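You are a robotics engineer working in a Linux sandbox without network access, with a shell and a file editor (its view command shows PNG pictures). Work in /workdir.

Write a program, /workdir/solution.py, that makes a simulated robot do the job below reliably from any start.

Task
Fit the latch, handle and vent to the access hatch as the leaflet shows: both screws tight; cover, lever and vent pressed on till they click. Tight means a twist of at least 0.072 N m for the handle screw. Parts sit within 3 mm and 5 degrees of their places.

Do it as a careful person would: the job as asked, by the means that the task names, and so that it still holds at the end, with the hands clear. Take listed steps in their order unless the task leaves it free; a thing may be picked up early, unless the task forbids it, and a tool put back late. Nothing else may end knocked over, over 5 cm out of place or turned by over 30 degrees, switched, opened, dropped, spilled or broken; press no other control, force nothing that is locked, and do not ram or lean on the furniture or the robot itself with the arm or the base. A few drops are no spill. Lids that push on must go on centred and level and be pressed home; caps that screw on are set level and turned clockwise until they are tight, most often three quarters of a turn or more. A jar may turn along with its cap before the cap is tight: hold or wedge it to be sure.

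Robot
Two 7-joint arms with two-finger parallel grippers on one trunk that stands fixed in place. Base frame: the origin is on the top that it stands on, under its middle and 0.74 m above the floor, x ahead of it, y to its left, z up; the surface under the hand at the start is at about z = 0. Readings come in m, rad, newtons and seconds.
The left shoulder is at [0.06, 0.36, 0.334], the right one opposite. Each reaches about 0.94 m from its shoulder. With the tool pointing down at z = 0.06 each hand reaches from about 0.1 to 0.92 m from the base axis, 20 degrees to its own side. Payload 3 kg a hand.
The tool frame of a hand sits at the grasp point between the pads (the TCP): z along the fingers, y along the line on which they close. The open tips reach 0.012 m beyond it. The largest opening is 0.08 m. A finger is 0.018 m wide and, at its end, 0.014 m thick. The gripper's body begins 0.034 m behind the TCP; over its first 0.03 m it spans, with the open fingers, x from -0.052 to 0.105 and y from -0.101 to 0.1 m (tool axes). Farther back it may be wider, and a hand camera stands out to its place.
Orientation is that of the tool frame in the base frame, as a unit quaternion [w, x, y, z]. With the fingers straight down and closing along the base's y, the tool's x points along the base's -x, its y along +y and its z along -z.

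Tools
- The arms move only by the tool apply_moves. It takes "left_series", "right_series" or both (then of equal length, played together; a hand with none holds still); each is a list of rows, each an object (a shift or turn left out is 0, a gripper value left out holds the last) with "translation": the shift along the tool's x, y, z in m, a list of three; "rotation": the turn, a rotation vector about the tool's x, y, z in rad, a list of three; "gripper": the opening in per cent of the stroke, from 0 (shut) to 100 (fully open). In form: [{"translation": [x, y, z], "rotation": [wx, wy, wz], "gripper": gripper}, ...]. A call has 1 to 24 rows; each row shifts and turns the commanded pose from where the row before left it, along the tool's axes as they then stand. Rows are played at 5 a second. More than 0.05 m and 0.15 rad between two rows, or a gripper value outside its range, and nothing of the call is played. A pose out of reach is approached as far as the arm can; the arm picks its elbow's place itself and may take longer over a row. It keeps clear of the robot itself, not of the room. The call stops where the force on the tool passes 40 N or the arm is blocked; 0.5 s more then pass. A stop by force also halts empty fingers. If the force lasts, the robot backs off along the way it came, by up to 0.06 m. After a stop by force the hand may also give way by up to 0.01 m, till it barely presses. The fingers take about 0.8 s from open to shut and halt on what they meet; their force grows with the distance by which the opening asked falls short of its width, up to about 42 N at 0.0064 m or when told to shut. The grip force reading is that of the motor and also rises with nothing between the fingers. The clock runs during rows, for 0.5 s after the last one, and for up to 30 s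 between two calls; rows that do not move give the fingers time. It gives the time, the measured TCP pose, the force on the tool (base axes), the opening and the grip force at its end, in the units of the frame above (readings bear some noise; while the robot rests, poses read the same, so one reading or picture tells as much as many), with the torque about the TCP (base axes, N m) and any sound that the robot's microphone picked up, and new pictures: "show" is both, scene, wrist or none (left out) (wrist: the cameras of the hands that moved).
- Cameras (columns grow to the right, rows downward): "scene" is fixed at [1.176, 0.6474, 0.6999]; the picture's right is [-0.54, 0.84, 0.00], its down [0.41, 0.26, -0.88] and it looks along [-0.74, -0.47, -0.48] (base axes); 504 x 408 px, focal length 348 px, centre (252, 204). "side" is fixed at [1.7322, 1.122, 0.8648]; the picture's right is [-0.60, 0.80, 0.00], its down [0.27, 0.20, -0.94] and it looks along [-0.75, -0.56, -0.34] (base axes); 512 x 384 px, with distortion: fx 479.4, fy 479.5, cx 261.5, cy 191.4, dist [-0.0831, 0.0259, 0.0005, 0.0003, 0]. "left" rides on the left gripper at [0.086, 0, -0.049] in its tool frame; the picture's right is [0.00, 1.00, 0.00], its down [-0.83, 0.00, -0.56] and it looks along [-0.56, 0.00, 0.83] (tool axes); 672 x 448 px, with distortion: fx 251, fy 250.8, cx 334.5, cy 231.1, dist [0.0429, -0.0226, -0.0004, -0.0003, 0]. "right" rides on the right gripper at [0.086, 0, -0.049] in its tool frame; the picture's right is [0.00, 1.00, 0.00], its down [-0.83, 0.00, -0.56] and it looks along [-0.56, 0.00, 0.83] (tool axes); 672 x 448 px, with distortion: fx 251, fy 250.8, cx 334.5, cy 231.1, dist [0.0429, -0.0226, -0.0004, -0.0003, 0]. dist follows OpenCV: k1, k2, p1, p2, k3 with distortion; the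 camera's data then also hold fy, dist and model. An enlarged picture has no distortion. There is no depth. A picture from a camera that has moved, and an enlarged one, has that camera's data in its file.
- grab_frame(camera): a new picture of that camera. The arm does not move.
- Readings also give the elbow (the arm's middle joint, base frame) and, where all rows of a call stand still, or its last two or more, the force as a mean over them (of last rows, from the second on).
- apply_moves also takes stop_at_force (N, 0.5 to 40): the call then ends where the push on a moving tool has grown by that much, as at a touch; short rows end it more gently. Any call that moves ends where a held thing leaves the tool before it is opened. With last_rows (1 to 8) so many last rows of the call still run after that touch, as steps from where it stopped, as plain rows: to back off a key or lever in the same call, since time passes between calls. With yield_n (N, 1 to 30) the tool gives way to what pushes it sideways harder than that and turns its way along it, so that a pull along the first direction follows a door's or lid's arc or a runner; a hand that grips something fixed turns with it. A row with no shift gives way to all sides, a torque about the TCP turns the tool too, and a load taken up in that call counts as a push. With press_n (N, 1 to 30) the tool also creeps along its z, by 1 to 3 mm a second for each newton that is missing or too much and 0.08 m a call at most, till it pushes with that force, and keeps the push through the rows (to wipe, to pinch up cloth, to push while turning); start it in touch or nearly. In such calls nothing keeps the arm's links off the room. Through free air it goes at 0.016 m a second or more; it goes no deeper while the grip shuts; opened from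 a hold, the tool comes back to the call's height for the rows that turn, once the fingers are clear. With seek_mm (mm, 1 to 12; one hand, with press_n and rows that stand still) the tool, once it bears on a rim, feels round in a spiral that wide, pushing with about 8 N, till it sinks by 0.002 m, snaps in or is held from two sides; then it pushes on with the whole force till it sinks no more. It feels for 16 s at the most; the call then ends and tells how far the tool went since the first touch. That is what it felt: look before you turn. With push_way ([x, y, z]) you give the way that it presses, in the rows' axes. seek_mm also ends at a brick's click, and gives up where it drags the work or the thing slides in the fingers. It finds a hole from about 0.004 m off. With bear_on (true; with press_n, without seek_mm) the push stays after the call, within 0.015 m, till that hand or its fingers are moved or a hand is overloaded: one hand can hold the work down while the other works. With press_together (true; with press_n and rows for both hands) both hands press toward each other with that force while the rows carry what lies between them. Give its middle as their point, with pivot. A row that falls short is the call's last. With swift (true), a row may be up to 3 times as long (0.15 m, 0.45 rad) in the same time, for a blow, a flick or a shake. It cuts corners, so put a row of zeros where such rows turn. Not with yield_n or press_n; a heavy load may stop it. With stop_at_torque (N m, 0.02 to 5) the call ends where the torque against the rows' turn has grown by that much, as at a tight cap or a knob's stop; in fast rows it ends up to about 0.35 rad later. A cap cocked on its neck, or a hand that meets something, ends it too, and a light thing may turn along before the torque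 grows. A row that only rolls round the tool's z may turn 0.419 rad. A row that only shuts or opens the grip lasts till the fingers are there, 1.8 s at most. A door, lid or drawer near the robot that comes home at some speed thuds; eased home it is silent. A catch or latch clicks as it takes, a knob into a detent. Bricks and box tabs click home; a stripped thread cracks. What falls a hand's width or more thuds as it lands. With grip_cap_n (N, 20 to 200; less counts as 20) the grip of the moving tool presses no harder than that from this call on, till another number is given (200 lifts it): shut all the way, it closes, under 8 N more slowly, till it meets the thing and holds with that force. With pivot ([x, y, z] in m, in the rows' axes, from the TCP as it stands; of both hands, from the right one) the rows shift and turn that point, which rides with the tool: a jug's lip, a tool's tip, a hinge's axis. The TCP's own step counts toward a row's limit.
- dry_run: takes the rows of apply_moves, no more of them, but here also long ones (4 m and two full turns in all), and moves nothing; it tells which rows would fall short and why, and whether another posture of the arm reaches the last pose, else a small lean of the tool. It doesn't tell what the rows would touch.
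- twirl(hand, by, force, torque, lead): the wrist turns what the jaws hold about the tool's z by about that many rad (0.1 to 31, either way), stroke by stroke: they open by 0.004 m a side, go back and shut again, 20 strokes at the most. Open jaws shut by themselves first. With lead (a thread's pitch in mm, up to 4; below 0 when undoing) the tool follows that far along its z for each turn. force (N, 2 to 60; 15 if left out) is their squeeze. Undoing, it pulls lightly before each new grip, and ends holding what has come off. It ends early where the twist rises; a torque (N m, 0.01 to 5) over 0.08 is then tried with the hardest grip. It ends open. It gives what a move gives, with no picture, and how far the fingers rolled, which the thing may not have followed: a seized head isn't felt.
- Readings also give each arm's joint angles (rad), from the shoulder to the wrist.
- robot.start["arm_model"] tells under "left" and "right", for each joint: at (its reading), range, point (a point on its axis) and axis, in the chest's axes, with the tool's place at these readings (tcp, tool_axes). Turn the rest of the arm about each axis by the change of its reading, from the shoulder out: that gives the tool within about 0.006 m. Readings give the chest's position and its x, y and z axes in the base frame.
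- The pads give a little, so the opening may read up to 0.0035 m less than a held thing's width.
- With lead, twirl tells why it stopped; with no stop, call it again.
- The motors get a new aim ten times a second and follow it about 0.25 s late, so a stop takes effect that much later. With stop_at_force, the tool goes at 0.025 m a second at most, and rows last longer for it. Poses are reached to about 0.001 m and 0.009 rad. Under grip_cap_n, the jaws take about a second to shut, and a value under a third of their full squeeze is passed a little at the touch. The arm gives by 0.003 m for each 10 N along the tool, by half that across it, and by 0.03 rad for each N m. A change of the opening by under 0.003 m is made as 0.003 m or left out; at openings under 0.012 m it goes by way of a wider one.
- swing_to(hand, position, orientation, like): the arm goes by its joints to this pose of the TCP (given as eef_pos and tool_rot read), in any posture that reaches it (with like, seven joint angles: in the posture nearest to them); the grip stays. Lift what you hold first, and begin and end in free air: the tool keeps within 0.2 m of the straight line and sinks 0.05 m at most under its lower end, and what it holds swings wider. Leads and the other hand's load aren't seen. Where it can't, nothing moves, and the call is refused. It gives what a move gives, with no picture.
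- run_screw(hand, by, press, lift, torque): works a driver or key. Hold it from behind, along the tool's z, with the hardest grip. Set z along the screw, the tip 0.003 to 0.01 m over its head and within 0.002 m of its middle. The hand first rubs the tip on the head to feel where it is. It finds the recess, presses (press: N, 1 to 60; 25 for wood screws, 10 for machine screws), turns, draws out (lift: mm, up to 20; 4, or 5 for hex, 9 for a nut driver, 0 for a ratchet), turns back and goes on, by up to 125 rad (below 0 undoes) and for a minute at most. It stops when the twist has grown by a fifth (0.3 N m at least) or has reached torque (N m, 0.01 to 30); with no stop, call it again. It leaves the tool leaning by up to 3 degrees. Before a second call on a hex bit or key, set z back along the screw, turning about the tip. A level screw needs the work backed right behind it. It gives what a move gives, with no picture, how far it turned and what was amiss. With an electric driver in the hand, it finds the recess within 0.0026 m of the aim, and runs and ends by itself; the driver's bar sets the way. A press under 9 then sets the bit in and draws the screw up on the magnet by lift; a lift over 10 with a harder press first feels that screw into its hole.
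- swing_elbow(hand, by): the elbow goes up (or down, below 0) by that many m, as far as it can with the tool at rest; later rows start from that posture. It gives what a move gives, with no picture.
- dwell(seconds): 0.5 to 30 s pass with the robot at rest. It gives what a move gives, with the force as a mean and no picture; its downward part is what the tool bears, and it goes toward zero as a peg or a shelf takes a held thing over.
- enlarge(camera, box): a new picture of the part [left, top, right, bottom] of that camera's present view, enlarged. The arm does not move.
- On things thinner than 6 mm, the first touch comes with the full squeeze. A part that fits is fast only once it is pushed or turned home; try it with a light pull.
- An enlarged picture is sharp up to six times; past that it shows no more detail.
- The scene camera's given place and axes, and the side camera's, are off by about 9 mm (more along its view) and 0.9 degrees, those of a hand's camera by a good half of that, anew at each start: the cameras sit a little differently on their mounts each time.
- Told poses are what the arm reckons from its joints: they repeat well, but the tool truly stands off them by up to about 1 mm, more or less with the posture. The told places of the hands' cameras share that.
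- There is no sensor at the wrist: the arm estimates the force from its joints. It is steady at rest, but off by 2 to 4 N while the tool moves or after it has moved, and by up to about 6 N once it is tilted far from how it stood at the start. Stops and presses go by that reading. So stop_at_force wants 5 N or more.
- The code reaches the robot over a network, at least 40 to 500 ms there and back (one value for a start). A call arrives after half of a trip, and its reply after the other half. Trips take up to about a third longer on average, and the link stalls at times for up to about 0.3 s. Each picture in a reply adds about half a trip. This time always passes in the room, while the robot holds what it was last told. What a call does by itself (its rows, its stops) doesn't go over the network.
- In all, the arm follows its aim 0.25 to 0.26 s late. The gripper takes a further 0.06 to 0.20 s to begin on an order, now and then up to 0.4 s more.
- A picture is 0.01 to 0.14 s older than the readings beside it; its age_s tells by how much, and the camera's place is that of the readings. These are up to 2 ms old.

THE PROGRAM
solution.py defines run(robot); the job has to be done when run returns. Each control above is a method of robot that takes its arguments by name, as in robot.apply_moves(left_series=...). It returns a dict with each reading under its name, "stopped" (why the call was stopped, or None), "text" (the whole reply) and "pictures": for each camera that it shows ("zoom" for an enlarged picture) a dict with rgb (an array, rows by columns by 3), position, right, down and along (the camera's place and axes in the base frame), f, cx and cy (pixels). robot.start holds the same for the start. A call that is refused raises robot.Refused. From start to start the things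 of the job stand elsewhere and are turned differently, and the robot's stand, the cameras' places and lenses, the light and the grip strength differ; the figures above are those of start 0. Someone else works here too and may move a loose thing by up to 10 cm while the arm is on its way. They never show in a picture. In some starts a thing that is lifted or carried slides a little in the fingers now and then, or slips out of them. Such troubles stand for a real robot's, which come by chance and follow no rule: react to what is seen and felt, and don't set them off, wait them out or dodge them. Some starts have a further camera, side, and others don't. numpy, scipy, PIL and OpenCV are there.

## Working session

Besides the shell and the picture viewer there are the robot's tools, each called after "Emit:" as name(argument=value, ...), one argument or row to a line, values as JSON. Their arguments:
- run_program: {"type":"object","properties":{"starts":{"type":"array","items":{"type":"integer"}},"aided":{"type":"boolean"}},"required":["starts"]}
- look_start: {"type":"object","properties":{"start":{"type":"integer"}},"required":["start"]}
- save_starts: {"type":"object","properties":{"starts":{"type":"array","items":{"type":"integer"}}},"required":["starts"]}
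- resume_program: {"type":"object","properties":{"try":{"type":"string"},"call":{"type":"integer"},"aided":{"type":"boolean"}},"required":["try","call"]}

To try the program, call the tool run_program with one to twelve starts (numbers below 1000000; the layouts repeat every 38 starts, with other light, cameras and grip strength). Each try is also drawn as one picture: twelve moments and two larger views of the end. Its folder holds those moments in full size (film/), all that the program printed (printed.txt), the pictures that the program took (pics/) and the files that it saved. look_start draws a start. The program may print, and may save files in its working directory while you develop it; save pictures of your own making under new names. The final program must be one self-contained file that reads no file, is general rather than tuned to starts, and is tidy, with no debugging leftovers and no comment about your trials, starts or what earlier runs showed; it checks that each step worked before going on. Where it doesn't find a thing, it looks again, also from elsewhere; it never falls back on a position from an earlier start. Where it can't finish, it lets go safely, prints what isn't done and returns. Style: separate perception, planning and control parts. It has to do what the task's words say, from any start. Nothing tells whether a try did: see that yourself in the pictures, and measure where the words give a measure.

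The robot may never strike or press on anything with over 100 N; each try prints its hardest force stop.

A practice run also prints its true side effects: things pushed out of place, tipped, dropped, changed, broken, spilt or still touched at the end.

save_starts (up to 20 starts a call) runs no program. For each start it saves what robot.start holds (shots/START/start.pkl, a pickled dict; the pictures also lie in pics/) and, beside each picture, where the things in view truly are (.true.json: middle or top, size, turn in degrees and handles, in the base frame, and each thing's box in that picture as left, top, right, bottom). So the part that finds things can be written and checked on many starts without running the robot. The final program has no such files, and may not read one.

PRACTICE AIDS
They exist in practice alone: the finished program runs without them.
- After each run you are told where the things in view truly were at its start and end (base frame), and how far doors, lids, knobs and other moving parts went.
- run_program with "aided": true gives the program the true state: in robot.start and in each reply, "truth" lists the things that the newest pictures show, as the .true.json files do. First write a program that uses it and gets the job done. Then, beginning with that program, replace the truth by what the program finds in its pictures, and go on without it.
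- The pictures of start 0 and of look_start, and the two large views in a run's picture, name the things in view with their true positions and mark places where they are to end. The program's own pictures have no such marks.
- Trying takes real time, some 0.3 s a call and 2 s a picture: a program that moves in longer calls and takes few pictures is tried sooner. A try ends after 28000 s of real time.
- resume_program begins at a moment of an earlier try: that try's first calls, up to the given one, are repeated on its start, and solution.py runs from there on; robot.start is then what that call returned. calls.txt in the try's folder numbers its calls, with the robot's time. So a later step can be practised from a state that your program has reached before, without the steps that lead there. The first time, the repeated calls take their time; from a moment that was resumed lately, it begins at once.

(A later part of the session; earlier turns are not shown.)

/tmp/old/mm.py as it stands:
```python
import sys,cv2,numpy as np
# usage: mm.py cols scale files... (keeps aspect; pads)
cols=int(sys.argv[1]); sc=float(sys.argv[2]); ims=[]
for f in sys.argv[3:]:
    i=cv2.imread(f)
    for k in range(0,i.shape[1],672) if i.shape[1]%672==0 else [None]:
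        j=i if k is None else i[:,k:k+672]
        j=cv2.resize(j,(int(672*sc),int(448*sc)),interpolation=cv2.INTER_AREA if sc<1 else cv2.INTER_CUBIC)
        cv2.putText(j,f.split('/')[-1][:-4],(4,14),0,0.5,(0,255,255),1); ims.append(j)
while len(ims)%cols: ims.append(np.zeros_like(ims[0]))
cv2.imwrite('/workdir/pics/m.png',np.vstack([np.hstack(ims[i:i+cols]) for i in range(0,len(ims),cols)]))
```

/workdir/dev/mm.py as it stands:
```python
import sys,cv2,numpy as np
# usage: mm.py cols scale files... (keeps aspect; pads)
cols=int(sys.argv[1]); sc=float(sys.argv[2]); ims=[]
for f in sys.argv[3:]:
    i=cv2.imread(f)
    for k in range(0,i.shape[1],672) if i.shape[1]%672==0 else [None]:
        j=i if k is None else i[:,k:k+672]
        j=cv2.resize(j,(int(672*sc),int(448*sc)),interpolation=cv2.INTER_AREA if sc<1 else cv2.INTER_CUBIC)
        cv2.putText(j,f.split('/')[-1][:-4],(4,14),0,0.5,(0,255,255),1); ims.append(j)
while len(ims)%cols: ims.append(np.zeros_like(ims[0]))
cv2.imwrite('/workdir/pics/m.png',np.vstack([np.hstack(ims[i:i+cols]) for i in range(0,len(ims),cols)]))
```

Emit:
run_program(
  starts=[155,167,172,174,139,183,130,138],
)

```text
start 155: the program ran to its end; ended at 721 s after 434 calls; force stops 0; side effects: hatch rack power is still touched; picture: runs/036_start155/film.png
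truly, at the start (base frame, m): access hatch middle [0.467, 0.084, 0.029], turned 9.0 degrees; tubular latch middle [0.556, 0.259, 0.009], turned -98.0 degrees; square spindle middle [0.211, 0.212, 0.04], turned 180.0 degrees; spring cassette middle [0.437, 0.301, 0.005], turned -27.0 degrees; inner rose plate middle [0.679, 0.074, 0.005], turned -158.0 degrees; handle screw middle [0.37, 0.275, 0.003], turned -154.0 degrees; rose cover middle [0.732, 0.298, 0.008], turned -153.0 degrees; lever handle middle [0.255, 0.245, 0.022], turned -91.0 degrees; round vent middle [0.713, 0.189, 0.011], turned 6.0 degrees; access hatch leaflet middle [0.479, -0.12, 0.203], turned -179.0 degrees; electric cross screwdriver middle [0.243, 0.091, 0.159], turned 180.0 degrees; way bar (green end pushed in: it drives in; red: o middle [0.243, 0.096, 0.108], slid to 0.005 (shut -0.005, open 0.005); heating manifold leaflet middle [0.472, -0.331, 0.203], turned 0.0 degrees
truly, at the end (base frame, m): access hatch middle [0.51, 0.198, 0.029], turned 22.0 degrees; tubular latch middle [0.593, 0.157, 0.031], turned 22.0 degrees; square spindle middle [0.584, 0.181, 0.054], turned -158.0 degrees; spring cassette middle [0.583, 0.181, 0.045], turned -41.0 degrees; inner rose plate middle [0.584, 0.181, 0.057], turned -158.0 degrees; handle screw middle [0.204, 0.295, 0.003], turned -48.0 degrees; handle screw middle [0.37, 0.275, 0.003], turned -154.0 degrees; rose cover middle [0.732, 0.298, 0.008], turned -153.0 degrees; lever handle middle [0.255, 0.245, 0.022], turned -91.0 degrees; round vent middle [0.713, 0.189, 0.011], turned 6.0 degrees; electric cross screwdriver middle [0.422, 0.104, 0.279], turned 45.0 degrees; way bar (green end pushed in: it drives in; red: o middle [0.425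, 0.1, 0.228], slid to 0.005 (shut -0.005, open 0.005); electric cross screwdriver shaft middle [0.421, 0.104, 0.175], turned to -0.0 degrees (shut 0.0, open 360.0); access hatch leaflet middle [0.477, -0.131, 0.203], turned 178.0 degrees
truly, parts that move: way bar (green end pushed in: it drives in; red: o slides from -5 (shut) to 5 (open) mm: 5 at the start, 5 to 5 on the way, 5 at the end; electric cross screwdriver shaft turns from 0 (shut) to 360 (open) degrees: -0 at the start, -0 to -0 on the way, -0 at the end
T fit the latch: the latch does not sit in the fingers as it should.
T fit the first screw: there is no free way for the arm.
T fit the first screw: the hand can't get at the first screw.
T fit the first screw: the hand can't get at the first screw.
T fit the first screw: the driver can't be got to its holder.
T fit the first screw: the driver can't be got to its holder.
T fit the first screw: the driver can't be got to its holder.
T fit the first screw: the driver can't be got to its holder.
T fit the first screw: the driver can't be got to its holder.
T fit the first screw: the driver can't be got to its holder.
T fit the first screw: the driver can't be got to its holder.
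GAVE UP fit the first screw
T get clear: the driver can't be got to its holder.
T get clear: the driver can't be got to its holder.
T get clear: the driver can't be got to its holder.
T get clear: the driver can't be got to its holder.
T get clear: the driver can't be got to its holder.
T get clear: the driver can't be got to its holder.
T get clear: the driver can't be got to its holder.
T get clear: the driver can't be got to its holder.
T get clear: the driver can't be got to its holder.
T get clear: the driver can't be got to its holder.
END real 1006 calls 430 t 720.1

start 167: the program ran to its end; ended at 1436 s after 814 calls; force stops 0; side effects: none; picture: runs/036_start167/film.png
truly, at the start (base frame, m): access hatch middle [0.548, 0.092, 0.029], turned 12.0 degrees; tubular latch middle [0.463, 0.286, 0.009], turned 5.0 degrees; square spindle middle [0.261, 0.212, 0.04], turned 180.0 degrees; spring cassette middle [0.625, 0.286, 0.005], turned -151.0 degrees; inner rose plate middle [0.781, 0.052, 0.005], turned -30.0 degrees; rose cover middle [0.75, 0.204, 0.008], turned 161.0 degrees; lever handle middle [0.357, 0.273, 0.01], turned -174.0 degrees; round vent middle [0.771, 0.308, 0.011], turned -2.0 degrees; access hatch leaflet middle [0.528, -0.114, 0.203], turned 180.0 degrees; heating manifold leaflet middle [0.522, -0.331, 0.203], turned 0.0 degrees; electric cross screwdriver middle [0.293, 0.091, 0.159], turned 180.0 degrees; way bar (green end pushed in: it drives in; red: o middle [0.293, 0.096, 0.108], slid to 0.005 (shut -0.005, open 0.005); electric cross screwdriver shaft middle [0.293, 0.09, 0.055], turned to -0.0 degrees (shut 0.0, open 360.0)
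truly, at the end (base frame, m): access hatch middle [0.516, 0.175, 0.029], turned 40.0 degrees; tubular latch middle [0.609, 0.161, 0.031], turned 40.0 degrees; square spindle middle [0.592, 0.182, 0.054], turned 130.0 degrees; spring cassette middle [0.592, 0.182, 0.045], turned -170.0 degrees; inner rose plate middle [0.591, 0.182, 0.056], turned -140.0 degrees; rose cover middle [0.591, 0.182, 0.062], turned 130.0 degrees; lever handle middle [0.558, 0.221, 0.091], turned 40.0 degrees; round vent middle [0.457, 0.149, 0.053], turned -24.0 degrees; way bar (green end pushed in: it drives in; red: o middle [0.292, 0.094, 0.109], slid to 0.005 (shut -0.005, open 0.005); electric cross screwdriver middle [0.291, 0.089, 0.159], turned 180.0 degrees; access hatch leaflet middle [0.524, -0.114, 0.203], turned -178.0 degrees; heating manifold leaflet middle [0.522, -0.331, 0.203], turned 0.0 degrees
truly, parts that move: way bar (green end pushed in: it drives in; red: o slides from -5 (shut) to 5 (open) mm: 5 at the start, 5 to 5 on the way, 5 at the end; electric cross screwdriver shaft turns from 0 (shut) to 360 (open) degrees: -0 at the start, -4662.6 to -0 on the way, -4662.6 at the end
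T fit the first screw: there is no free way for the arm.
T fit the second screw: the hand can't get at the second screw.
T fit the second screw: the hand can't get at the second screw.
T fit the second screw: the arm did not get to where it was sent.
T fit the second screw: the screw slipped out of the fingers.
T fit the rose cover: the cover slipped out of the fingers.
T fit the lever: the lever does not sit in the fingers as it should.
T fit the lever: the lever slipped out of the fingers.
END real 1897 calls 796 t 1436.0

start 172: the program ran to its end; ended at 1584 s after 885 calls; force stops 0; side effects: none; picture: runs/036_start172/film.png
truly, at the start (base frame, m): access hatch middle [0.522, 0.101, 0.029], turned 101.0 degrees; tubular latch middle [0.604, 0.315, 0.009], turned -15.0 degrees; square spindle middle [0.261, 0.262, 0.04], turned 180.0 degrees; spring cassette middle [0.806, 0.122, 0.005], turned 29.0 degrees; inner rose plate middle [0.699, 0.087, 0.005], turned 74.0 degrees; handle screw middle [0.446, 0.332, 0.003], turned 86.0 degrees; handle screw middle [0.53, 0.288, 0.003], turned 107.0 degrees; rose cover middle [0.73, 0.293, 0.008], turned 89.0 degrees; lever handle middle [0.241, 0.347, 0.01], turned 25.0 degrees; round vent middle [0.702, 0.188, 0.011], turned 72.0 degrees; access hatch leaflet middle [0.525, -0.068, 0.203], turned -179.0 degrees; electric cross screwdriver middle [0.293, 0.141, 0.159], turned 180.0 degrees; way bar (green end pushed in: it drives in; red: o middle [0.293, 0.146, 0.108], slid to 0.005 (shut -0.005, open 0.005); heating manifold leaflet middle [0.522, -0.281, 0.203], turned 0.0 degrees; electric cross screwdriver shaft middle [0.293, 0.14, 0.055], turned to -0.0 degrees (shut 0.0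, open 360.0)
truly, at the end (base frame, m): access hatch middle [0.522, 0.187, 0.029], turned 102.0 degrees; tubular latch middle [0.577, 0.262, 0.031], turned 102.0 degrees; square spindle middle [0.552, 0.257, 0.054], turned -78.0 degrees; spring cassette middle [0.551, 0.257, 0.045], turned 23.0 degrees; inner rose plate middle [0.552, 0.256, 0.056], turned 102.0 degrees; rose cover middle [0.551, 0.256, 0.062], turned 102.0 degrees; lever handle middle [0.501, 0.246, 0.091], turned 102.0 degrees; round vent middle [0.518, 0.123, 0.053], turned 85.0 degrees; access hatch leaflet middle [0.523, -0.065, 0.203], turned 180.0 degrees; electric cross screwdriver middle [0.29, 0.14, 0.159], turned 180.0 degrees; heating manifold leaflet middle [0.522, -0.281, 0.203], turned 0.0 degrees; trim sleeve middle [0.93, 0.12, 0.021], turned -180.0 degrees; flow knob middle [0.93, 0.21, 0.013], turned 180.0 degrees
truly, parts that move: way bar (green end pushed in: it drives in; red: o slides from -5 (shut) to 5 (open) mm: 5 at the start, 5 to 5 on the way, 5 at the end; electric cross screwdriver shaft turns from 0 (shut) to 360 (open) degrees: -0 at the start, -4652.5 to -0 on the way, -4652.5 at the end
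T fit the rose plate: the rose plate does not sit in the fingers as it should.
T fit the rose plate: the rose plate does not sit in the fingers as it should.
T fit the rose plate: the plate slipped out of the fingers.
T fit the lever: there is no free way for the arm.
T fit the lever: the hand can't get at the lever.
T fit the lever: the fingers met something on their way to the lever.
T fit the lever: the arm did not get to where it was sent.
T fit the lever: the hand can't get at the lever.
T fit the lever: the hand can't get at the lever.
END real 2408 calls 876 t 1583.3

start 174: the program ran to its end; ended at 1502 s after 920 calls; force stops 0; side effects: none; picture: runs/036_start174/film.png
truly, at the start (base frame, m): access hatch middle [0.549, 0.153, 0.029], turned 177.0 degrees; tubular latch middle [0.673, 0.341, 0.009], turned 78.0 degrees; square spindle middle [0.261, 0.262, 0.04], turned 180.0 degrees; spring cassette middle [0.523, 0.325, 0.005], turned 61.0 degrees; inner rose plate middle [0.764, 0.116, 0.005], turned 85.0 degrees; handle screw middle [0.505, 0.285, 0.003], turned 64.0 degrees; rose cover middle [0.445, 0.36, 0.008], turned -155.0 degrees; lever handle middle [0.197, 0.186, 0.01], turned -157.0 degrees; round vent middle [0.777, 0.232, 0.011], turned -8.0 degrees; access hatch leaflet middle [0.528, -0.064, 0.203], turned 180.0 degrees; electric cross screwdriver middle [0.293, 0.141, 0.159], turned 180.0 degrees; heating manifold leaflet middle [0.522, -0.281, 0.203], turned 0.0 degrees
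truly, at the end (base frame, m): access hatch middle [0.55, 0.154, 0.029], turned 177.0 degrees; tubular latch middle [0.492, 0.226, 0.031], turned 176.0 degrees; square spindle middle [0.491, 0.2, 0.054], turned -4.0 degrees; spring cassette middle [0.491, 0.2, 0.045], turned 55.0 degrees; inner rose plate middle [0.491, 0.2, 0.056], turned 177.0 degrees; rose cover middle [0.49, 0.199, 0.062], turned 177.0 degrees; lever handle middle [0.488, 0.148, 0.091], turned 178.0 degrees; round vent middle [0.611, 0.133, 0.053], turned -43.0 degrees; electric cross screwdriver middle [0.291, 0.142, 0.159], turned 180.0 degrees; way bar (green end pushed in: it drives in; red: o middle [0.292, 0.146, 0.108], slid to 0.005 (shut -0.005, open 0.005); electric cross screwdriver shaft middle [0.293, 0.14, 0.055], turned to -4585.3 degrees (shut 0.0, open 360.0); access hatch leaflet middle [0.526, -0.063, 0.203], turned 180.0 degrees
truly, parts that move: way bar (green end pushed in: it drives in; red: o slides from -5 (shut) to 5 (open) mm: 5 at the start, 5 to 5 on the way, 5 at the end; electric cross screwdriver shaft turns from 0 (shut) to 360 (open) degrees: -0 at the start, -4585.3 to -0 on the way, -4585.3 at the end
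T fit the first screw: the hand can't get at the first screw.
T fit the first screw: the hand can't get at the first screw.
T fit the first screw: the hand can't get at the first screw.
T fit the first screw: the first screw could not be got into the right grip.
T fit the lever: the hand can't get at the lever.
END real 2542 calls 909 t 1502.1

start 139: the program ran to its end; ended at 1505 s after 761 calls; force stops 0; side effects: none; picture: runs/036_start139/film.png
truly, at the start (base frame, m): access hatch middle [0.528, 0.11, 0.029], turned -180.0 degrees; tubular latch middle [0.511, 0.276, 0.009], turned -178.0 degrees; spring cassette middle [0.59, 0.317, 0.005], turned -68.0 degrees; inner rose plate middle [0.754, 0.109, 0.005], turned -26.0 degrees; handle screw middle [0.31, 0.159, 0.003], turned 99.0 degrees; handle screw middle [0.257, 0.157, 0.003], turned 162.0 degrees; rose cover middle [0.702, 0.269, 0.008], turned 1.0 degrees; lever handle middle [0.351, 0.302, 0.024], turned -90.0 degrees; round vent middle [0.817, 0.281, 0.011], turned 43.0 degrees; access hatch leaflet middle [0.528, -0.114, 0.203], turned 180.0 degrees; electric cross screwdriver middle [0.293, 0.091, 0.159], turned 180.0 degrees; heating manifold leaflet middle [0.522, -0.331, 0.203], turned 0.0 degrees
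truly, at the end (base frame, m): access hatch middle [0.553, 0.108, 0.029], turned -180.0 degrees; tubular latch middle [0.49, 0.176, 0.031], turned -179.0 degrees; square spindle middle [0.49, 0.15, 0.054], turned -179.0 degrees; spring cassette middle [0.491, 0.15, 0.045], turned -96.0 degrees; inner rose plate middle [0.49, 0.151, 0.056], turned 0.0 degrees; rose cover middle [0.491, 0.15, 0.062], turned 0.0 degrees; lever handle middle [0.35, 0.305, 0.023], turned -90.0 degrees; round vent middle [0.817, 0.281, 0.011], turned 43.0 degrees; electric cross screwdriver middle [0.29, 0.091, 0.159], turned -180.0 degrees; way bar (green end pushed in: it drives in; red: o middle [0.291, 0.096, 0.108], slid to 0.005 (shut -0.005, open 0.005); electric cross screwdriver shaft middle [0.293, 0.09, 0.055], turned to -4572.2 degrees (shut 0.0, open 360.0); access hatch leaflet middle [0.53, -0.12, 0.203], turned -179.0 degrees; heating manifold leaflet middle [0.522, -0.331, 0.203], turned 0.0 degrees
truly, parts that move: way bar (green end pushed in: it drives in; red: o slides from -5 (shut) to 5 (open) mm: 5 at the start, 5 to 5 on the way, 5 at the end; electric cross screwdriver shaft turns from 0 (shut) to 360 (open) degrees: -0 at the start, -4572.2 to -0 on the way, -4572.2 at the end
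T fit the first screw: there is no free way for the arm.
T fit the first screw: the fingers met something on their way to the second screw.
T fit the lever: there is no free way for the arm.
T fit the lever: the fingers met something on their way to the lever.
T fit the lever: there is no free way for the arm.
T fit the lever: the fingers met something on their way to the lever.
T fit the lever: the arm did not get to where it was sent.
T fit the lever: the arm did not get to where it was sent.
T fit the lever: there is no free way for the arm.
T fit the lever: there is no free way for the arm.
T fit the lever: there is no free way for the arm.
T fit the lever: there is no free way for the arm.
GAVE UP fit the lever
END real 1997 calls 752 t 1504.9

start 183: the program ran to its end; ended at 1127 s after 684 calls; force stops 0; side effects: none; picture: runs/036_start183/film.png
truly, at the start (base frame, m): access hatch middle [0.528, 0.11, 0.029], turned -180.0 degrees; tubular latch middle [0.507, 0.278, 0.009], turned 24.0 degrees; square spindle middle [0.261, 0.212, 0.04], turned 180.0 degrees; spring cassette middle [0.652, 0.258, 0.005], turned -139.0 degrees; inner rose plate middle [0.824, 0.147, 0.005], turned 87.0 degrees; handle screw middle [0.393, 0.253, 0.003], turned 165.0 degrees; handle screw middle [0.574, 0.32, 0.003], turned 26.0 degrees; rose cover middle [0.716, 0.124, 0.008], turned -51.0 degrees; lever handle middle [0.271, 0.146, 0.01], turned 11.0 degrees; round vent middle [0.726, 0.25, 0.011], turned -124.0 degrees; access hatch leaflet middle [0.528, -0.114, 0.203], turned 180.0 degrees; heating manifold leaflet middle [0.522, -0.331, 0.203], turned 0.0 degrees; electric cross screwdriver middle [0.293, 0.091, 0.159], turned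 180.0 degrees
truly, at the end (base frame, m): access hatch middle [0.528, 0.111, 0.029], turned 180.0 degrees; tubular latch middle [0.467, 0.179, 0.031], turned 180.0 degrees; square spindle middle [0.467, 0.154, 0.054], turned 179.0 degrees; spring cassette middle [0.467, 0.153, 0.045], turned 179.0 degrees; inner rose plate middle [0.467, 0.153, 0.056], turned 0.0 degrees; rose cover middle [0.466, 0.153, 0.062], turned -90.0 degrees; lever handle middle [0.465, 0.102, 0.091], turned 179.0 degrees; round vent middle [0.59, 0.093, 0.053], turned -138.0 degrees; electric cross screwdriver middle [0.291, 0.092, 0.159], turned -180.0 degrees; way bar (green end pushed in: it drives in; red: o middle [0.292, 0.096, 0.108], slid to 0.005 (shut -0.005, open 0.005); electric cross screwdriver shaft middle [0.293, 0.09, 0.055], turned to -4656.1 degrees (shut 0.0, open 360.0); access hatch leaflet middle [0.528, -0.114, 0.203], turned 180.0 degrees
truly, parts that move: way bar (green end pushed in: it drives in; red: o slides from -5 (shut) to 5 (open) mm: 5 at the start, 5 to 5 on the way, 5 at the end; electric cross screwdriver shaft turns from 0 (shut) to 360 (open) degrees: -0 at the start, -4656.1 to -0 on the way, -4656.1 at the end
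T fit the latch: the fingers missed the latch.
T fit the lever: the hand can't get at the lever.
END real 1874 calls 680 t 1127.2

start 130: the program ran to its end; ended at 1149 s after 668 calls; force stops 0; side effects: none; picture: runs/036_start130/film.png
truly, at the start (base frame, m): access hatch middle [0.522, -0.507, 0.029], turned 135.0 degrees; tubular latch middle [0.633, -0.681, 0.009], turned -116.0 degrees; square spindle middle [0.405, -0.247, 0.04], turned 135.0 degrees; spring cassette middle [0.594, -0.309, 0.005], turned 37.0 degrees; inner rose plate middle [0.691, -0.39, 0.005], turned -164.0 degrees; handle screw middle [0.46, -0.231, 0.003], turned -146.0 degrees; handle screw middle [0.546, -0.339, 0.003], turned 128.0 degrees; rose cover middle [0.748, -0.506, 0.008], turned 144.0 degrees; lever handle middle [0.371, -0.279, 0.01], turned 134.0 degrees; round vent middle [0.764, -0.642, 0.011], turned 59.0 degrees; access hatch leaflet middle [0.364, -0.666, 0.203], turned 135.0 degrees; electric cross screwdriver middle [0.342, -0.355, 0.159], turned 135.0 degrees; way bar (green end pushed in: it drives in; red: o middle [0.346, -0.352, 0.108], slid to 0.005 (shut -0.005, open 0.005); electric cross screwdriver shaft middle [0.342, -0.355, 0.055], turned to -0.0 degrees (shut 0.0, open 360.0); heating manifold leaflet middle [0.206, -0.815, 0.203], turned -45.0 degrees
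truly, at the end (base frame, m): access hatch middle [0.52, -0.507, 0.029], turned 136.0 degrees; tubular latch middle [0.525, -0.413, 0.031], turned 137.0 degrees; square spindle middle [0.506, -0.433, 0.054], turned 45.0 degrees; inner rose plate middle [0.506, -0.433, 0.056], turned 136.0 degrees; rose cover middle [0.505, -0.434, 0.062], turned 136.0 degrees; lever handle middle [0.469, -0.47, 0.091], turned 135.0 degrees; round vent middle [0.552, -0.563, 0.053], turned 36.0 degrees; access hatch leaflet middle [0.364, -0.666, 0.203], turned 135.0 degrees; electric cross screwdriver middle [0.34, -0.353, 0.159], turned 135.0 degrees; trim sleeve middle [0.778, -0.82, 0.021], turned 135.0 degrees; flow knob middle [0.842, -0.756, 0.013], turned 135.0 degrees; knob insert middle [0.898, -0.7, 0.008], turned 135.0 degrees; diverter cartridge middle [0.818, -0.886, 0.034], turned 135.0 degrees; heating manifold leaflet middle [0.206, -0.815, 0.203], turned -45.0 degrees; retaining nut middle [0.87, -0.834, 0.007], turned 135.0 degrees
truly, parts that move: way bar (green end pushed in: it drives in; red: o slides from -5 (shut) to 5 (open) mm: 5 at the start, 5 to 5 on the way, 5 at the end; electric cross screwdriver shaft turns from 0 (shut) to 360 (open) degrees: -0 at the start, -4610.2 to -0 on the way, -4610.2 at the end
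T fit the vent: the vent slipped out of the fingers.
END real 1594 calls 668 t 1148.5

start 138: the program ran to its end; ended at 1189 s after 682 calls; force stops 0; side effects: none; picture: runs/036_start138/film.png
truly, at the start (base frame, m): access hatch middle [0.544, 0.105, 0.029], turned -178.0 degrees; tubular latch middle [0.535, 0.266, 0.009], turned -94.0 degrees; square spindle middle [0.261, 0.212, 0.04], turned 180.0 degrees; spring cassette middle [0.614, 0.326, 0.005], turned -43.0 degrees; inner rose plate middle [0.799, 0.207, 0.005], turned 98.0 degrees; handle screw middle [0.362, 0.17, 0.003], turned -138.0 degrees; rose cover middle [0.739, 0.307, 0.008], turned -49.0 degrees; lever handle middle [0.365, 0.27, 0.01], turned 172.0 degrees; round vent middle [0.771, 0.008, 0.011], turned 56.0 degrees; access hatch leaflet middle [0.528, -0.114, 0.203], turned 180.0 degrees; electric cross screwdriver middle [0.293, 0.091, 0.159], turned 180.0 degrees; heating manifold leaflet middle [0.522, -0.331, 0.203], turned 0.0 degrees
truly, at the end (base frame, m): access hatch middle [0.527, 0.105, 0.029], turned -178.0 degrees; tubular latch middle [0.463, 0.172, 0.031], turned -178.0 degrees; square spindle middle [0.464, 0.146, 0.054], turned -178.0 degrees; spring cassette middle [0.464, 0.146, 0.045], turned -86.0 degrees; inner rose plate middle [0.464, 0.145, 0.056], turned 2.0 degrees; rose cover middle [0.463, 0.145, 0.062], turned -87.0 degrees; lever handle middle [0.465, 0.094, 0.091], turned -178.0 degrees; round vent middle [0.589, 0.09, 0.053], turned 14.0 degrees; access hatch leaflet middle [0.528, -0.114, 0.203], turned 180.0 degrees; electric cross screwdriver middle [0.29, 0.092, 0.159], turned 180.0 degrees; way bar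 (green end pushed in: it drives in; red: o middle [0.291, 0.096, 0.108], slid to 0.005 (shut -0.005, open 0.005); trim sleeve middle [0.93, 0.07, 0.021], turned 180.0 degrees; flow knob middle [0.93, 0.16, 0.013], turned 180.0 degrees; knob insert middle [0.93, 0.24, 0.008], turned 180.0 degrees; heating manifold leaflet middle [0.522, -0.331, 0.203], turned 0.0 degrees; diverter cartridge middle [1.005, 0.051, 0.034], turned 180.0 degrees
truly, parts that move: way bar (green end pushed in: it drives in; red: o slides from -5 (shut) to 5 (open) mm: 5 at the start, 5 to 5 on the way, 5 at the end; electric cross screwdriver shaft turns from 0 (shut) to 360 (open) degrees: -0 at the start, -4565.6 to -0 on the way, -4565.6 at the end
T fit the latch: the fingers missed the latch.
T fit the first screw: the arm did not get to where it was sent.
T fit the lever: the lever slipped out of the fingers.
END real 1583 calls 670 t 1189.0
```

```bash
cd /workdir/runs; grep -n -A70 "STEP 5" 036_start155/log.txt | cut -c1-200 | head -70
```

```text
116:STEP 5 fit the first screw real 512
117-  #255 t427 81 confirm screw s0.75 sh1.00 d [0.2 0.1 0.0][-0.0 -0.0 0.7]
118-  #255 t427 TAKE first screw lean 22 open 17  tcp [9.3 -0.0 3.9]
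119-Trouble while trying to fit the first screw: there is no free way for the arm.
120-  #261 t448 82 locate_hatch hatch s0.92 sh0.81 d [-0.0 0.0 0.0][-0.0 -0.0 0.1]
121-  #266 t457 83 confirm screw s0.74 sh1.00 d [0.1 -0.1 0.1][-0.0 -0.0 0.1]
122-  #266 t457 MAKEWAY first screw False
123-Trouble while trying to fit the first screw: the hand can't get at the first screw.
124-  #272 t473 84 locate_hatch hatch s0.92 sh0.81 d [-0.1 0.0 0.0][-0.0 -0.0 -0.0]
125-REFUSED swing_to {'hand': '', 'position': [0.077, 0.205, 0.601], 'orientation': [-0.132, 0.05, 0.977, -0.158], 'like': [1.033, -1.213, -0.055, 2.291, 0.371, 1.927, 1.062]} from [0.707, -0.663, -0.
126-REFUSED swing_to {'hand': '', 'position': [0.077, 0.205, 0.601], 'orientation': [-0.132, 0.05, 0.977, -0.158], 'like': [1.033, -1.213, -0.055, 2.291, 0.371, 1.927, 1.062]} from [0.852, -0.937, -0.
127-  #300 t514 85 review screw s0.71 sh1.00 d [-0.1 -0.1 -0.1][0.1 0.1 -1.2]
128-  #300 t514 86 review screw s0.69 sh1.00 d [0.8 1.0 -0.0][-0.1 -0.1 5.1]
129-  #300 t514 87 review cover s0.80 sh1.00 d [-0.0 0.2 0.0][0.0 0.0 -0.2]
130-  #300 t514 88 review lever s0.73 sh1.00 d [-0.2 0.1 0.1][0.0 -0.0 0.4]
131-  #300 t514 89 review vent s0.92 sh1.00 d [-0.0 0.2 0.1][-0.0 0.0 -0.1]
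132-  #300 t514 REST left None
133-  #318 t547 CALIB right [1.2 -0.3 -9.2][-0.1 0.4 0.3]
134-  #322 t552 90 take_driver driver s0.92 sh0.77 d [-0.4 0.8 0.1][-0.4 0.3 79.8]
135-  #322 t552 TAKE driver lean 0 open 62  tcp [0.0 0.0 195.0]
136-  #325 t557 91 glance driver s0.96 sh0.90 d [0.1 0.0 -0.1][0.0 0.0 0.2]
137-  #330 t566 92 measure_load driver s0.91 sh0.92 d [0.1 -0.6 -0.6][0.2 0.0 0.1]
138-  #330 t566 93 measure_load driver s0.92 sh0.92 d [-0.0 -0.0 -2.9][-0.0 0.0 0.2]
139-  #330 t566 gap 42.2
140-  #330 t566 REST right driver
141-REFUSED swing_to {'hand': '', 'position': [0.223, -0.17, 0.603], 'orientation': [-0.093, -0.341, 0.852, -0.387], 'like': [-1.245, 0.522, 2.715, 1.843, -0.529, 2.557, 0.522]} from [-0.745, 0.543, 2
142-REFUSED swing_to {'hand': '', 'position': [0.398, -0.465, 0.539], 'orientation': [-0.54, 0.063, 0.832, 0.107], 'like': [-0.696, 0.142, 0.445, 1.488, -0.022, 2.692, -0.078]} from [-1.18, 0.539, 2.6
143-  #343 t594 94 confirm screw s0.75 sh1.00 d [-0.3 -0.3 0.1][0.0 0.0 -0.1]
144-  #343 t594 MAKEWAY first screw False
145-Trouble while trying to fit the first screw: the hand can't get at the first screw.
146-  #348 t616 95 locate_hatch hatch s0.90 sh0.82 d [0.1 -0.1 0.0][-0.0 0.0 0.0]
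147-  #348 t616 REST left None
148-  #351 t623 96 measure_load driver s0.90 sh0.92 d [0.1 0.3 -0.1][-0.2 -0.0 -0.1]
149-  #351 t623 97 measure_load driver s0.90 sh0.92 d [-0.0 0.1 -2.9][-0.0 0.0 -0.1]
150-Trouble while trying to fit the first screw: the driver can't be got to its holder.
151-  #358 t636 98 locate_hatch hatch s0.86 sh0.62 d [0.3 -0.1 0.0][-0.0 0.0 -0.1]
152-  #359 t636 99 measure_load driver s0.91 sh0.92 d [-0.2 -0.1 0.0][0.1 -0.1 0.1]
153-  #359 t636 100 measure_load driver s0.91 sh0.92 d [-0.1 0.0 -2.8][-0.0 0.0 0.0]
154-Trouble while trying to fit the first screw: the driver can't be got to its holder.
155-  #363 t642 101 locate_hatch hatch s0.87 sh0.61 d [0.1 -0.1 0.0][-0.0 -0.0 -0.0]
156-  #364 t642 102 measure_load driver s0.91 sh0.92 d [0.1 0.1 0.1][-0.0 0.0 0.1]
157-  #364 t642 103 measure_load driver s0.91 sh0.92 d [-0.1 -0.0 -2.8][-0.0 0.0 -0.0]
158-Trouble while trying to fit the first screw: the driver can't be got to its holder.
159-  #368 t648 104 locate_hatch hatch s0.86 sh0.62 d [0.1 0.2 0.0][-0.0 -0.0 -0.0]
160-  #369 t648 105 measure_load driver s0.90 sh0.92 d [-0.0 0.0 0.1][-0.0 -0.0 0.0]
161-  #369 t648 106 measure_load driver s0.91 sh0.92 d [-0.1 0.0 -2.8][-0.0 0.1 0.0]
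162-Trouble while trying to fit the first screw: the driver can't be got to its holder.
163-  #373 t654 107 locate_hatch hatch s0.86 sh0.62 d [0.1 0.0 0.0][-0.0 -0.0 0.0]
164-  #374 t654 108 measure_load driver s0.91 sh0.92 d [-0.0 0.0 0.1][-0.0 -0.0 0.1]
165-  #374 t654 109 measure_load driver s0.91 sh0.92 d [-0.0 0.0 -2.9][-0.0 0.1 0.0]
166-Trouble while trying to fit the first screw: the driver can't be got to its holder.
167-  #378 t660 110 locate_hatch hatch s0.87 sh0.61 d [-0.1 0.0 0.0][-0.0 -0.0 -0.0]
168-  #379 t660 111 measure_load driver s0.91 sh0.92 d [-0.1 0.0 -0.0][-0.0 -0.0 0.1]
169-  #379 t660 112 measure_load driver s0.91 sh0.92 d [-0.0 -0.0 -2.9][-0.0 0.1 0.0]
170-Trouble while trying to fit the first screw: the driver can't be got to its holder.
171-  #383 t666 113 locate_hatch hatch s0.87 sh0.62 d [-0.1 -0.2 0.0][0.0 -0.0 -0.0]
172-  #384 t666 114 measure_load driver s0.91 sh0.92 d [0.0 -0.0 0.0][-0.0 0.0 -0.0]
173-  #384 t666 115 measure_load driver s0.91 sh0.92 d [-0.1 0.0 -2.8][-0.0 0.1 0.0]
174-Trouble while trying to fit the first screw: the driver can't be got to its holder.
175-GAVE UP fit the first screw
176-  #385 t666 116 measure_load driver s0.90 sh0.92 d [0.1 0.1 0.0][-0.0 0.1 -0.0]
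177-  #385 t666 117 measure_load driver s0.90 sh0.92 d [-0.0 0.0 -2.9][-0.0 0.0 -0.0]
178-Trouble while trying to get clear: the driver can't be got to its holder.
179-  #389 t672 118 locate_hatch hatch s0.86 sh0.61 d [-0.0 0.0 0.0][-0.0 -0.0 -0.0]
180-  #390 t672 119 measure_load driver s0.91 sh0.92 d [-0.0 0.0 0.0][-0.0 -0.0 -0.0]
181-  #390 t672 120 measure_load driver s0.91 sh0.92 d [-0.0 0.0 -2.9][-0.0 0.0 -0.0]
182-Trouble while trying to get clear: the driver can't be got to its holder.
183-  #394 t678 121 locate_hatch hatch s0.86 sh0.62 d [-0.1 0.1 0.0][-0.0 -0.0 0.0]
184-  #395 t678 122 measure_load driver s0.90 sh0.92 d [0.1 0.0 0.0][0.0 0.0 -0.0]
185-  #395 t678 123 measure_load driver s0.90 sh0.92 d [-0.1 0.0 -2.9][-0.0 0.0 -0.0]
```

View /workdir/runs/036_start155/film.png

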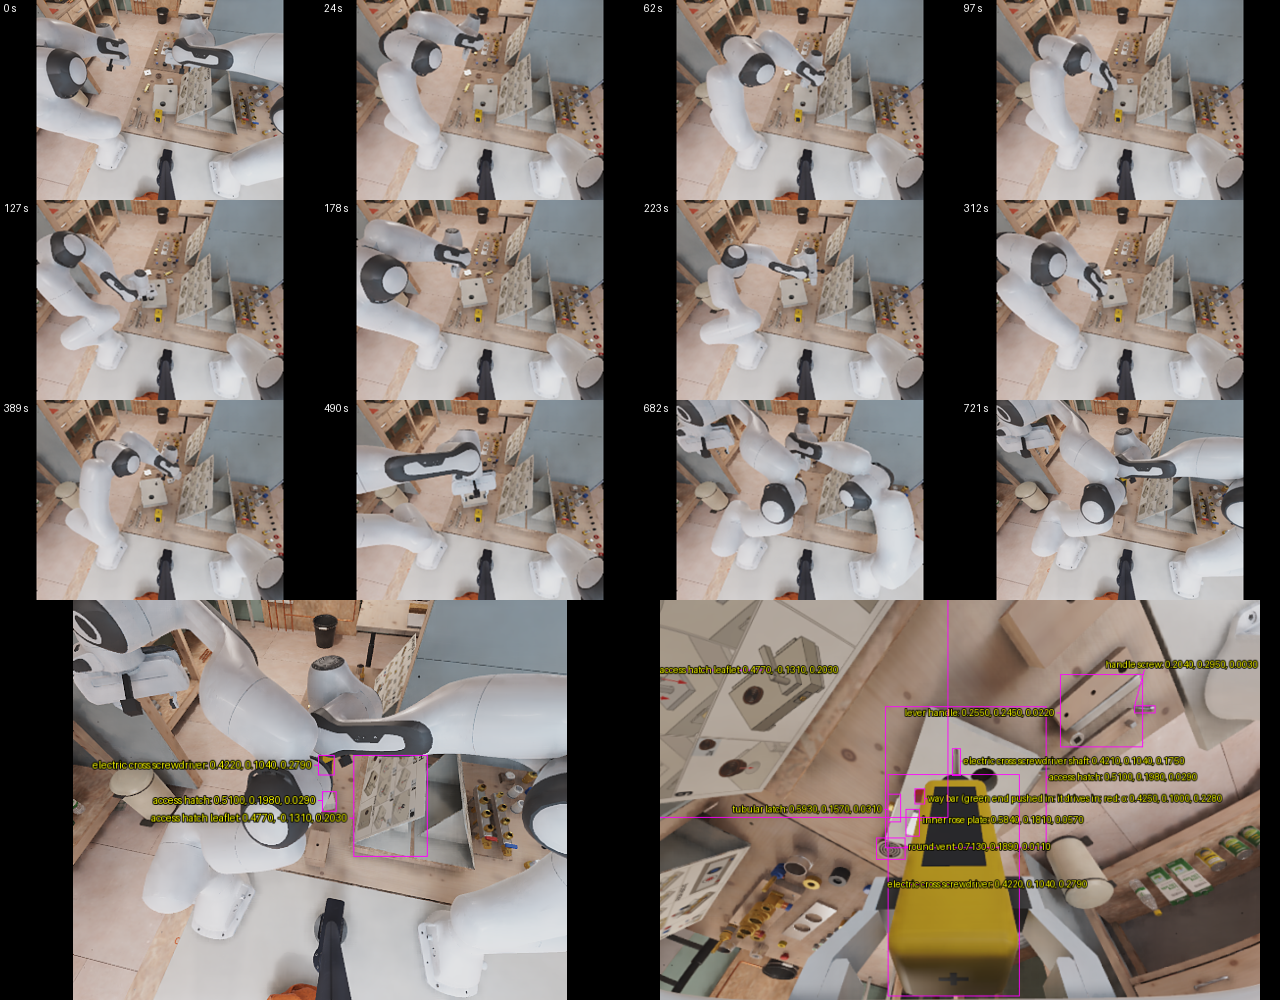

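```bash
cd /workdir/runs; grep -A200 "STEP 9" 036_start139/log.txt | grep -v "review\|measure_load" | cut -c1-330 | head -70
```

```text
STEP 9 fit the lever real 1174
  #484 t933 163 confirm lever s0.67 sh1.00 d [0.1 0.3 0.4][1.2 -0.1 -1.5]
  #484 t933 TAKE lever lean 20 open 21  tcp [56.7 5.0 36.8]
Trouble while trying to fit the lever: there is no free way for the arm.
  #488 t952 164 locate_hatch hatch s0.86 sh0.74 d [0.3 -0.2 0.0][0.0 0.0 0.1]
  #488 t952 REST left None
  #506 t983 CALIB right [2.8 -1.8 -6.3][-0.3 0.3 -0.0]
  #512 t992 165 take_driver driver s0.89 sh0.88 d [-0.9 0.4 -0.2][-1.0 0.5 79.6]
  #512 t992 TAKE driver lean 1 open 62  tcp [0.0 0.0 195.0]
  #515 t997 166 glance driver s0.95 sh0.90 d [0.1 -0.2 0.0][-0.0 0.0 0.5]
  #520 t1008 gap 41.9
  #520 t1008 REST right driver
  #528 t1022 169 confirm lever s0.66 sh1.00 d [-0.1 0.0 -0.8][-1.1 -0.3 0.3]
  #528 t1022 TAKE lever lean 23 open 21  tcp [56.0 5.0 36.8]
  #531 t1038 170 glance lever s0.54 sh0.88 d [0.1 0.3 0.1][0.0 0.0 -0.2]
  #532 t1042 REPLY row 16 (left hand): touch as was asked; the commanded pose n  z 41.3 F [-1.2 -0.1 -0.3]
  #534 t1044 REPLY row 3 (left hand): touch as was asked; the commanded pose no  z 41.4 F [-0.2 0.1 0.2]
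Trouble while trying to fit the lever: the fingers met something on their way to the lever.
  #539 t1053 171 locate_hatch hatch s0.89 sh0.74 d [0.2 1.3 0.0][0.0 0.0 -0.1]
  #568 t1100 174 confirm lever s0.73 sh1.00 d [-0.4 0.6 0.7][0.9 -0.5 -0.8]
  #568 t1100 TAKE lever lean 21 open 21  tcp [56.7 5.0 36.8]
Trouble while trying to fit the lever: there is no free way for the arm.
  #572 t1119 175 locate_hatch hatch s0.84 sh0.74 d [-0.3 -0.1 0.0][0.0 0.0 -0.1]
  #576 t1127 176 confirm lever s0.60 sh1.00 d [0.3 -0.9 0.2][1.1 0.0 -0.4]
  #576 t1127 TAKE lever lean 21 open 21  tcp [41.4 12.6 36.8]
  #579 t1141 177 glance lever s0.61 sh1.00 d [-0.5 -0.1 0.9][-0.0 -0.0 0.2]
  #581 t1148 REPLY row 17 (left hand): touch as was asked; the commanded pose n  z 40.1 F [-1.4 0.0 2.8]
  #583 t1151 REPLY row 3 (left hand): touch as was asked; the commanded pose no  z 40.2 F [-0.5 0.4 0.3]
Trouble while trying to fit the lever: the fingers met something on their way to the lever.
  #589 t1161 178 locate_hatch hatch s0.86 sh0.71 d [0.2 -0.6 0.0][0.0 0.0 0.0]
  #613 t1198 REST left None
  #621 t1216 LETGO driver lean 0 F [0.0 -1.2 -0.7] at [-260.4 -20.7 6.0][-0.0 0.0 -0.6]
  #628 t1228 185 confirm lever s0.73 sh0.97 d [0.3 -0.3 -2.1][-1.9 -0.2 -0.4]
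  #628 t1228 TAKE lever lean 23 open 45 nudged tcp [40.8 10.6 36.8]
REFUSED swing_to {'hand': '', 'position': [0.351, 0.335, 0.107], 'orientation': [0.172, 0.963, 0.185, 0.096], 'like': [0.932, 1.295, 0.832, 0.769, -1.101, 1.602, -1.998]} from [0.827, 0.89, 0.407, 1.246, -0.354, 1.075, -1.091] [0.3988, 0.3113, 0.1522] it found no way there; nothing moved
REFUSED swing_to {'hand': '', 'position': [0.351, 0.335, 0.107], 'orientation': [0.172, 0.963, 0.185, 0.096], 'like': [0.932, 1.295, 0.832, 0.769, -1.101, 1.602, -1.998]} from [0.892, 1.086, 0.59, 1.007, -0.7, 1.332, -1.552] [0.3526, 0.3378, 0.1276] it found no way there; nothing moved
  #630 t1238 REPLY  right hand out of reach, approached as far as the arm can: row 3 (row 3: the arm would meet the other arm; short by 0.003 m and 0.087 rad) z 120.3 F [-0.2 -1.1 0.4]
Trouble while trying to fit the lever: the arm did not get to where it was sent.
  #635 t1247 186 locate_hatch hatch s0.94 sh0.76 d [-0.1 -0.7 -0.0][-0.0 0.0 0.1]
  #639 t1255 187 confirm lever s0.76 sh1.00 d [0.1 -0.0 0.2][-0.1 0.0 0.0]
  #639 t1255 TAKE lever lean 22 open 21  tcp [56.7 5.0 36.8]
REFUSED swing_to {'hand': '', 'position': [0.341, 0.317, 0.094], 'orientation': [0.185, 0.967, 0.174, 0.033], 'like': [0.897, 1.301, 0.848, 0.791, -1.006, 1.645, -1.998]} from [0.915, 0.911, 0.291, 1.18, -0.26, 1.091, -1.923] [0.4028, 0.3191, 0.15] it found no way there; nothing moved
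REFUSED swing_to {'hand': '', 'position': [0.341, 0.317, 0.094], 'orientation': [0.185, 0.967, 0.174, 0.033], 'like': [0.897, 1.301, 0.848, 0.791, -1.006, 1.645, -1.998]} from [0.906, 1.105, 0.569, 0.99, -0.639, 1.365, -1.958] [0.3438, 0.3299, 0.1132] it found no way there; nothing moved
  #642 t1265 REPLY row 1 (right hand): the arm was blocked; the commanded pose  the right forearm leant on something, up to 15 N z 114.3 F [2.5 0.2 1.4]
Trouble while trying to fit the lever: the arm did not get to where it was sent.
  #648 t1285 188 locate_hatch hatch s0.96 sh0.77 d [0.0 -0.0 -0.0][-0.0 -0.0 0.0]
  #678 t1340 191 confirm lever s0.73 sh0.99 d [0.4 0.2 -0.8][1.0 -0.4 -0.3]
  #678 t1340 TAKE lever lean 26 open 21  tcp [42.2 10.2 36.8]
Trouble while trying to fit the lever: there is no free way for the arm.
  #682 t1354 192 locate_hatch hatch s0.90 sh0.76 d [0.0 -0.2 0.0][-0.0 0.0 0.0]
  #682 t1354 REST right None
  #688 t1369 193 take_driver driver s0.86 sh0.88 d [-0.6 0.2 0.1][-0.2 0.2 79.5]
  #688 t1369 TAKE driver lean 0 open 62  tcp [0.0 0.0 195.0]
  #691 t1373 194 glance driver s0.87 sh0.90 d [-0.3 -0.0 0.0][0.0 -0.0 1.5]
  #696 t1384 gap 42.2
  #696 t1384 REST left driver
  #702 t1399 197 confirm lever s0.73 sh0.99 d [-0.2 -0.1 -0.0][-0.2 -0.0 -0.0]
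  #702 t1399 TAKE lever lean 26 open 21  tcp [42.2 10.2 36.8]
Trouble while trying to fit the lever: there is no free way for the arm.
  #706 t1412 198 locate_hatch hatch s0.93 sh0.76 d [0.1 0.4 0.0][-0.0 0.0 -0.1]
  #735 t1458 201 confirm lever s0.73 sh0.98 d [-0.3 0.1 0.8][-0.8 0.6 0.3]
  #735 t1458 TAKE lever lean 26 open 21  tcp [42.2 10.2 36.8]
Trouble while trying to fit the lever: there is no free way for the arm.
  #739 t1471 202 locate_hatch hatch s0.94 sh0.77 d [-0.3 -0.3 0.0][-0.0 0.0 0.1]
  #743 t1479 203 confirm lever s0.73 sh0.98 d [0.1 -0.3 -0.3][-0.0 0.1 0.0]
  #743 t1479 TAKE lever lean 26 open 21  tcp [59.4 8.3 36.8]
Trouble while trying to fit the lever: there is no free way for the arm.
GAVE UP fit the lever
  #743 t1479 REST right None
  #750 t1501 LETGO driver lean 0 F [-1.3 0.5 -2.3] at [-259.9 -18.1 6.6][0.1 0.0 -0.7]
```

```bash
cd /workdir/src; cat d_kinematics.py
```

```text
# ======================================================================================
# Planning: the arms
# ======================================================================================

def angle_about(axis, a, b):
    """The turn about an axis that takes the vectors a to the vectors b."""
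    return np.arctan2(np.cross(a, b) @ axis, np.sum(a * b, -1) - (a @ axis) * (b @ axis))


def angles_about_two(first, second, a, b):
    """Both ways to take a to b by a turn about the second axis and then one about the first.

    The axes are at right angles. Each way comes with the mask of the rows for which it exists.
    """
    along_first, along_second = b @ first, a @ second
    rest = np.sum(a * a, -1) - along_first ** 2 - along_second ** 2
    across = np.sqrt(np.maximum(rest, 0))[:, None] * np.cross(first, second)
    middle = along_first[:, None] * first + along_second[:, None] * second
    return [(angle_about(first, c, b), angle_about(second, a, c), rest > 0)
            for c in (middle + across, middle - across)]


class Arm:
    """Kinematics of one arm, with its links as rows of spheres."""

    def __init__(self, start, side):
        model = start["arm_model"][side]
        chest = frame(start["chest position"], np.array(start["chest axes"]).T)
        self.side = side
        self.low, self.high = np.array(model["range"]).T
        self.axes = unit(np.array(model["axis"]) @ chest[:3, :3].T)
        self.points = apply(chest, model["point"])
        self.tool = chest @ frame(model["tcp"], Rotation.from_matrix(np.array(model["tool_axes"]).T).as_matrix())
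        straight = self.links(-np.array([model["at"]]))[0]
        self.axes = np.array([straight[i + 1, :3, :3] @ self.axes[i] for i in range(7)])
        self.points = np.array([apply(straight[i + 1], self.points[i]) for i in range(7)])
        self.tool = straight[7] @ self.tool
        self.shoulder, self.elbow, self.wrist = shoulder, elbow, wrist = self.points[[1, 3, 5]]
        upper, fore, across = self.axes[2], self.axes[4], self.axes[3]
        flange = apply(self.tool, (0, 0, -0.21))
        spheres = ([(0, shoulder - EZ * d, 0.085) for d in (0.1, 0.2, 0.28)]
                   + [(1, shoulder + self.axes[1] * d, 0.07) for d in (-0.06, 0.06)]
                   + [(2, shoulder + upper * np.sign(upper @ (elbow - shoulder)) * d, 0.068) for d in (0.1, 0.17, 0.24)]
                   + [(3, elbow + across * d, 0.062) for d in (-0.055, 0.055)]
                   + [(5, wrist - fore * np.sign(fore @ (wrist - elbow)) * d, 0.066) for d in (0.3, 0.23, 0.16)]
                   + [(5, wrist - fore * np.sign(fore @ (wrist - elbow)) * d + self.axes[5] * side, 0.056)
                      for d in (0.09, 0) for side in (-0.07, 0, 0.03)]
                   + [(6, flange + self.tool[:3, 2] * d, 0.052) for d in (-0.035, 0.01)])
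        self.sphere_links = np.array([link for link, _, _ in spheres])
        self.sphere_points = np.array([[*point, 1] for _, point, _ in spheres])
        self.radii = np.array([radius for _, _, radius in spheres])

    def links(self, joints):
        """For each posture, the motions of the foot and the seven links from the zero posture."""
        poses = np.tile(np.eye(4), (len(joints), 8, 1, 1))
        for i in range(7):
            step = np.tile(np.eye(4), (len(joints), 1, 1))
            step[:, :3, :3] = rotations(self.axes[i], joints[:, i])
            step[:, :3, 3] = self.points[i] - step[:, :3, :3] @ self.points[i]
            poses[:, i + 1] = poses[:, i] @ step
        return poses

    def forward(self, joints):
        return self.links(np.array([joints]))[0, 7] @ self.tool

    def postures(self, pose, last=None):
        """The elbow-bent postures within the joint ranges that put the tool at the pose."""
        if last is None:
            last = np.arange(self.low[6] + 0.03, self.high[6], 0.06)
        motion = pose @ inverse(self.tool)
        seen = apply(inverse(motion), self.shoulder) - self.points[6]
        seen = rotations(self.axes[6], last) @ seen + self.points[6] - self.wrist
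        upper, fore = self.shoulder - self.elbow, self.wrist - self.elbow
        cosine = (upper @ upper + fore @ fore - np.sum(seen ** 2, -1)) / (
            2 * np.linalg.norm(upper) * np.linalg.norm(fore))
        reached = np.abs(cosine) < 1
        last, seen = last[reached], seen[reached]
        bend = wrap(angle_about(self.axes[3], fore, upper) - np.arccos(cosine[reached]))
        found = [np.zeros((0, 7))]
        wanted = rotations(self.axes[3], -bend) @ upper - fore
        for fifth, sixth, exists in angles_about_two(self.axes[4], self.axes[5], seen, wanted):
            below = (rotations(self.axes[3], bend) @ rotations(self.axes[4], fifth)
                     @ rotations(self.axes[5], sixth) @ rotations(self.axes[6], last))
            above = motion[:3, :3] @ below.transpose(0, 2, 1)
            along = np.tile(self.axes[2], (len(last), 1))
            for first, second, _ in angles_about_two(self.axes[0], self.axes[1], along, above @ self.axes[2]):
                rest = rotations(self.axes[1], -second) @ rotations(self.axes[0], -first) @ above
                third = angle_about(self.axes[2], self.axes[1], rest @ self.axes[1])
                found.append(np.column_stack([first, second, third, bend, fifth, sixth, last])[exists])
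        found = np.vstack(found)
        return found[np.all((found > self.low) & (found < self.high), 1)]

    def spheres(self, links):
        """The centres of the spheres that wrap the arm, for each posture."""
        return np.einsum("nkij,kj->nki", links[:, self.sphere_links, :3], self.sphere_points)

    def slack(self, joints):
        """How far the postures are from the ends of the joint ranges."""
        return np.minimum(joints - self.low, self.high - joints).min(-1)

    def strain(self, joints):
        """A cost for postures near the ends of the ranges, stretched out or twisted round."""
        slack = self.slack(joints)
        near_end = 1.2 * np.maximum(1 - slack / 0.45, 0) ** 2 + 3 * np.maximum(1 - slack / 0.12, 0)
        stretched = np.maximum(1.0 - joints[:, 3], 0)
        twisted_round = np.maximum(np.abs(joints[:, [2, 4]]) - 1.4, 0).sum(1) + 3 * np.maximum(0.1 - joints[:, 5], 0)
        return near_end + 2 * stretched + twisted_round + 0.1 * np.abs(joints[:, [2, 4]]).sum(1)
```

```bash
cd /workdir/dev; python3 mm.py 1 0.75 ../runs/036_start139/my/163* ../runs/036_start139/my/176* ../runs/036_start139/my/177*; grep -n "lever" ../runs/036_start139/log.txt | head -8 | cut -c1-150
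```

```text
100:  #224 t419 62 review lever s0.70 sh0.92 d [0.2 0.3 -0.0][0.0 -0.0 -0.8]
240:STEP 9 fit the lever real 1174
241:  #484 t933 163 confirm lever s0.67 sh1.00 d [0.1 0.3 0.4][1.2 -0.1 -1.5]
242:  #484 t933 TAKE lever lean 20 open 21  tcp [56.7 5.0 36.8]
243:Trouble while trying to fit the lever: there is no free way for the arm.
254:  #528 t1022 169 confirm lever s0.66 sh1.00 d [-0.1 0.0 -0.8][-1.1 -0.3 0.3]
255:  #528 t1022 TAKE lever lean 23 open 21  tcp [56.0 5.0 36.8]
256:  #531 t1038 170 glance lever s0.54 sh0.88 d [0.1 0.3 0.1][0.0 0.0 -0.2]
```

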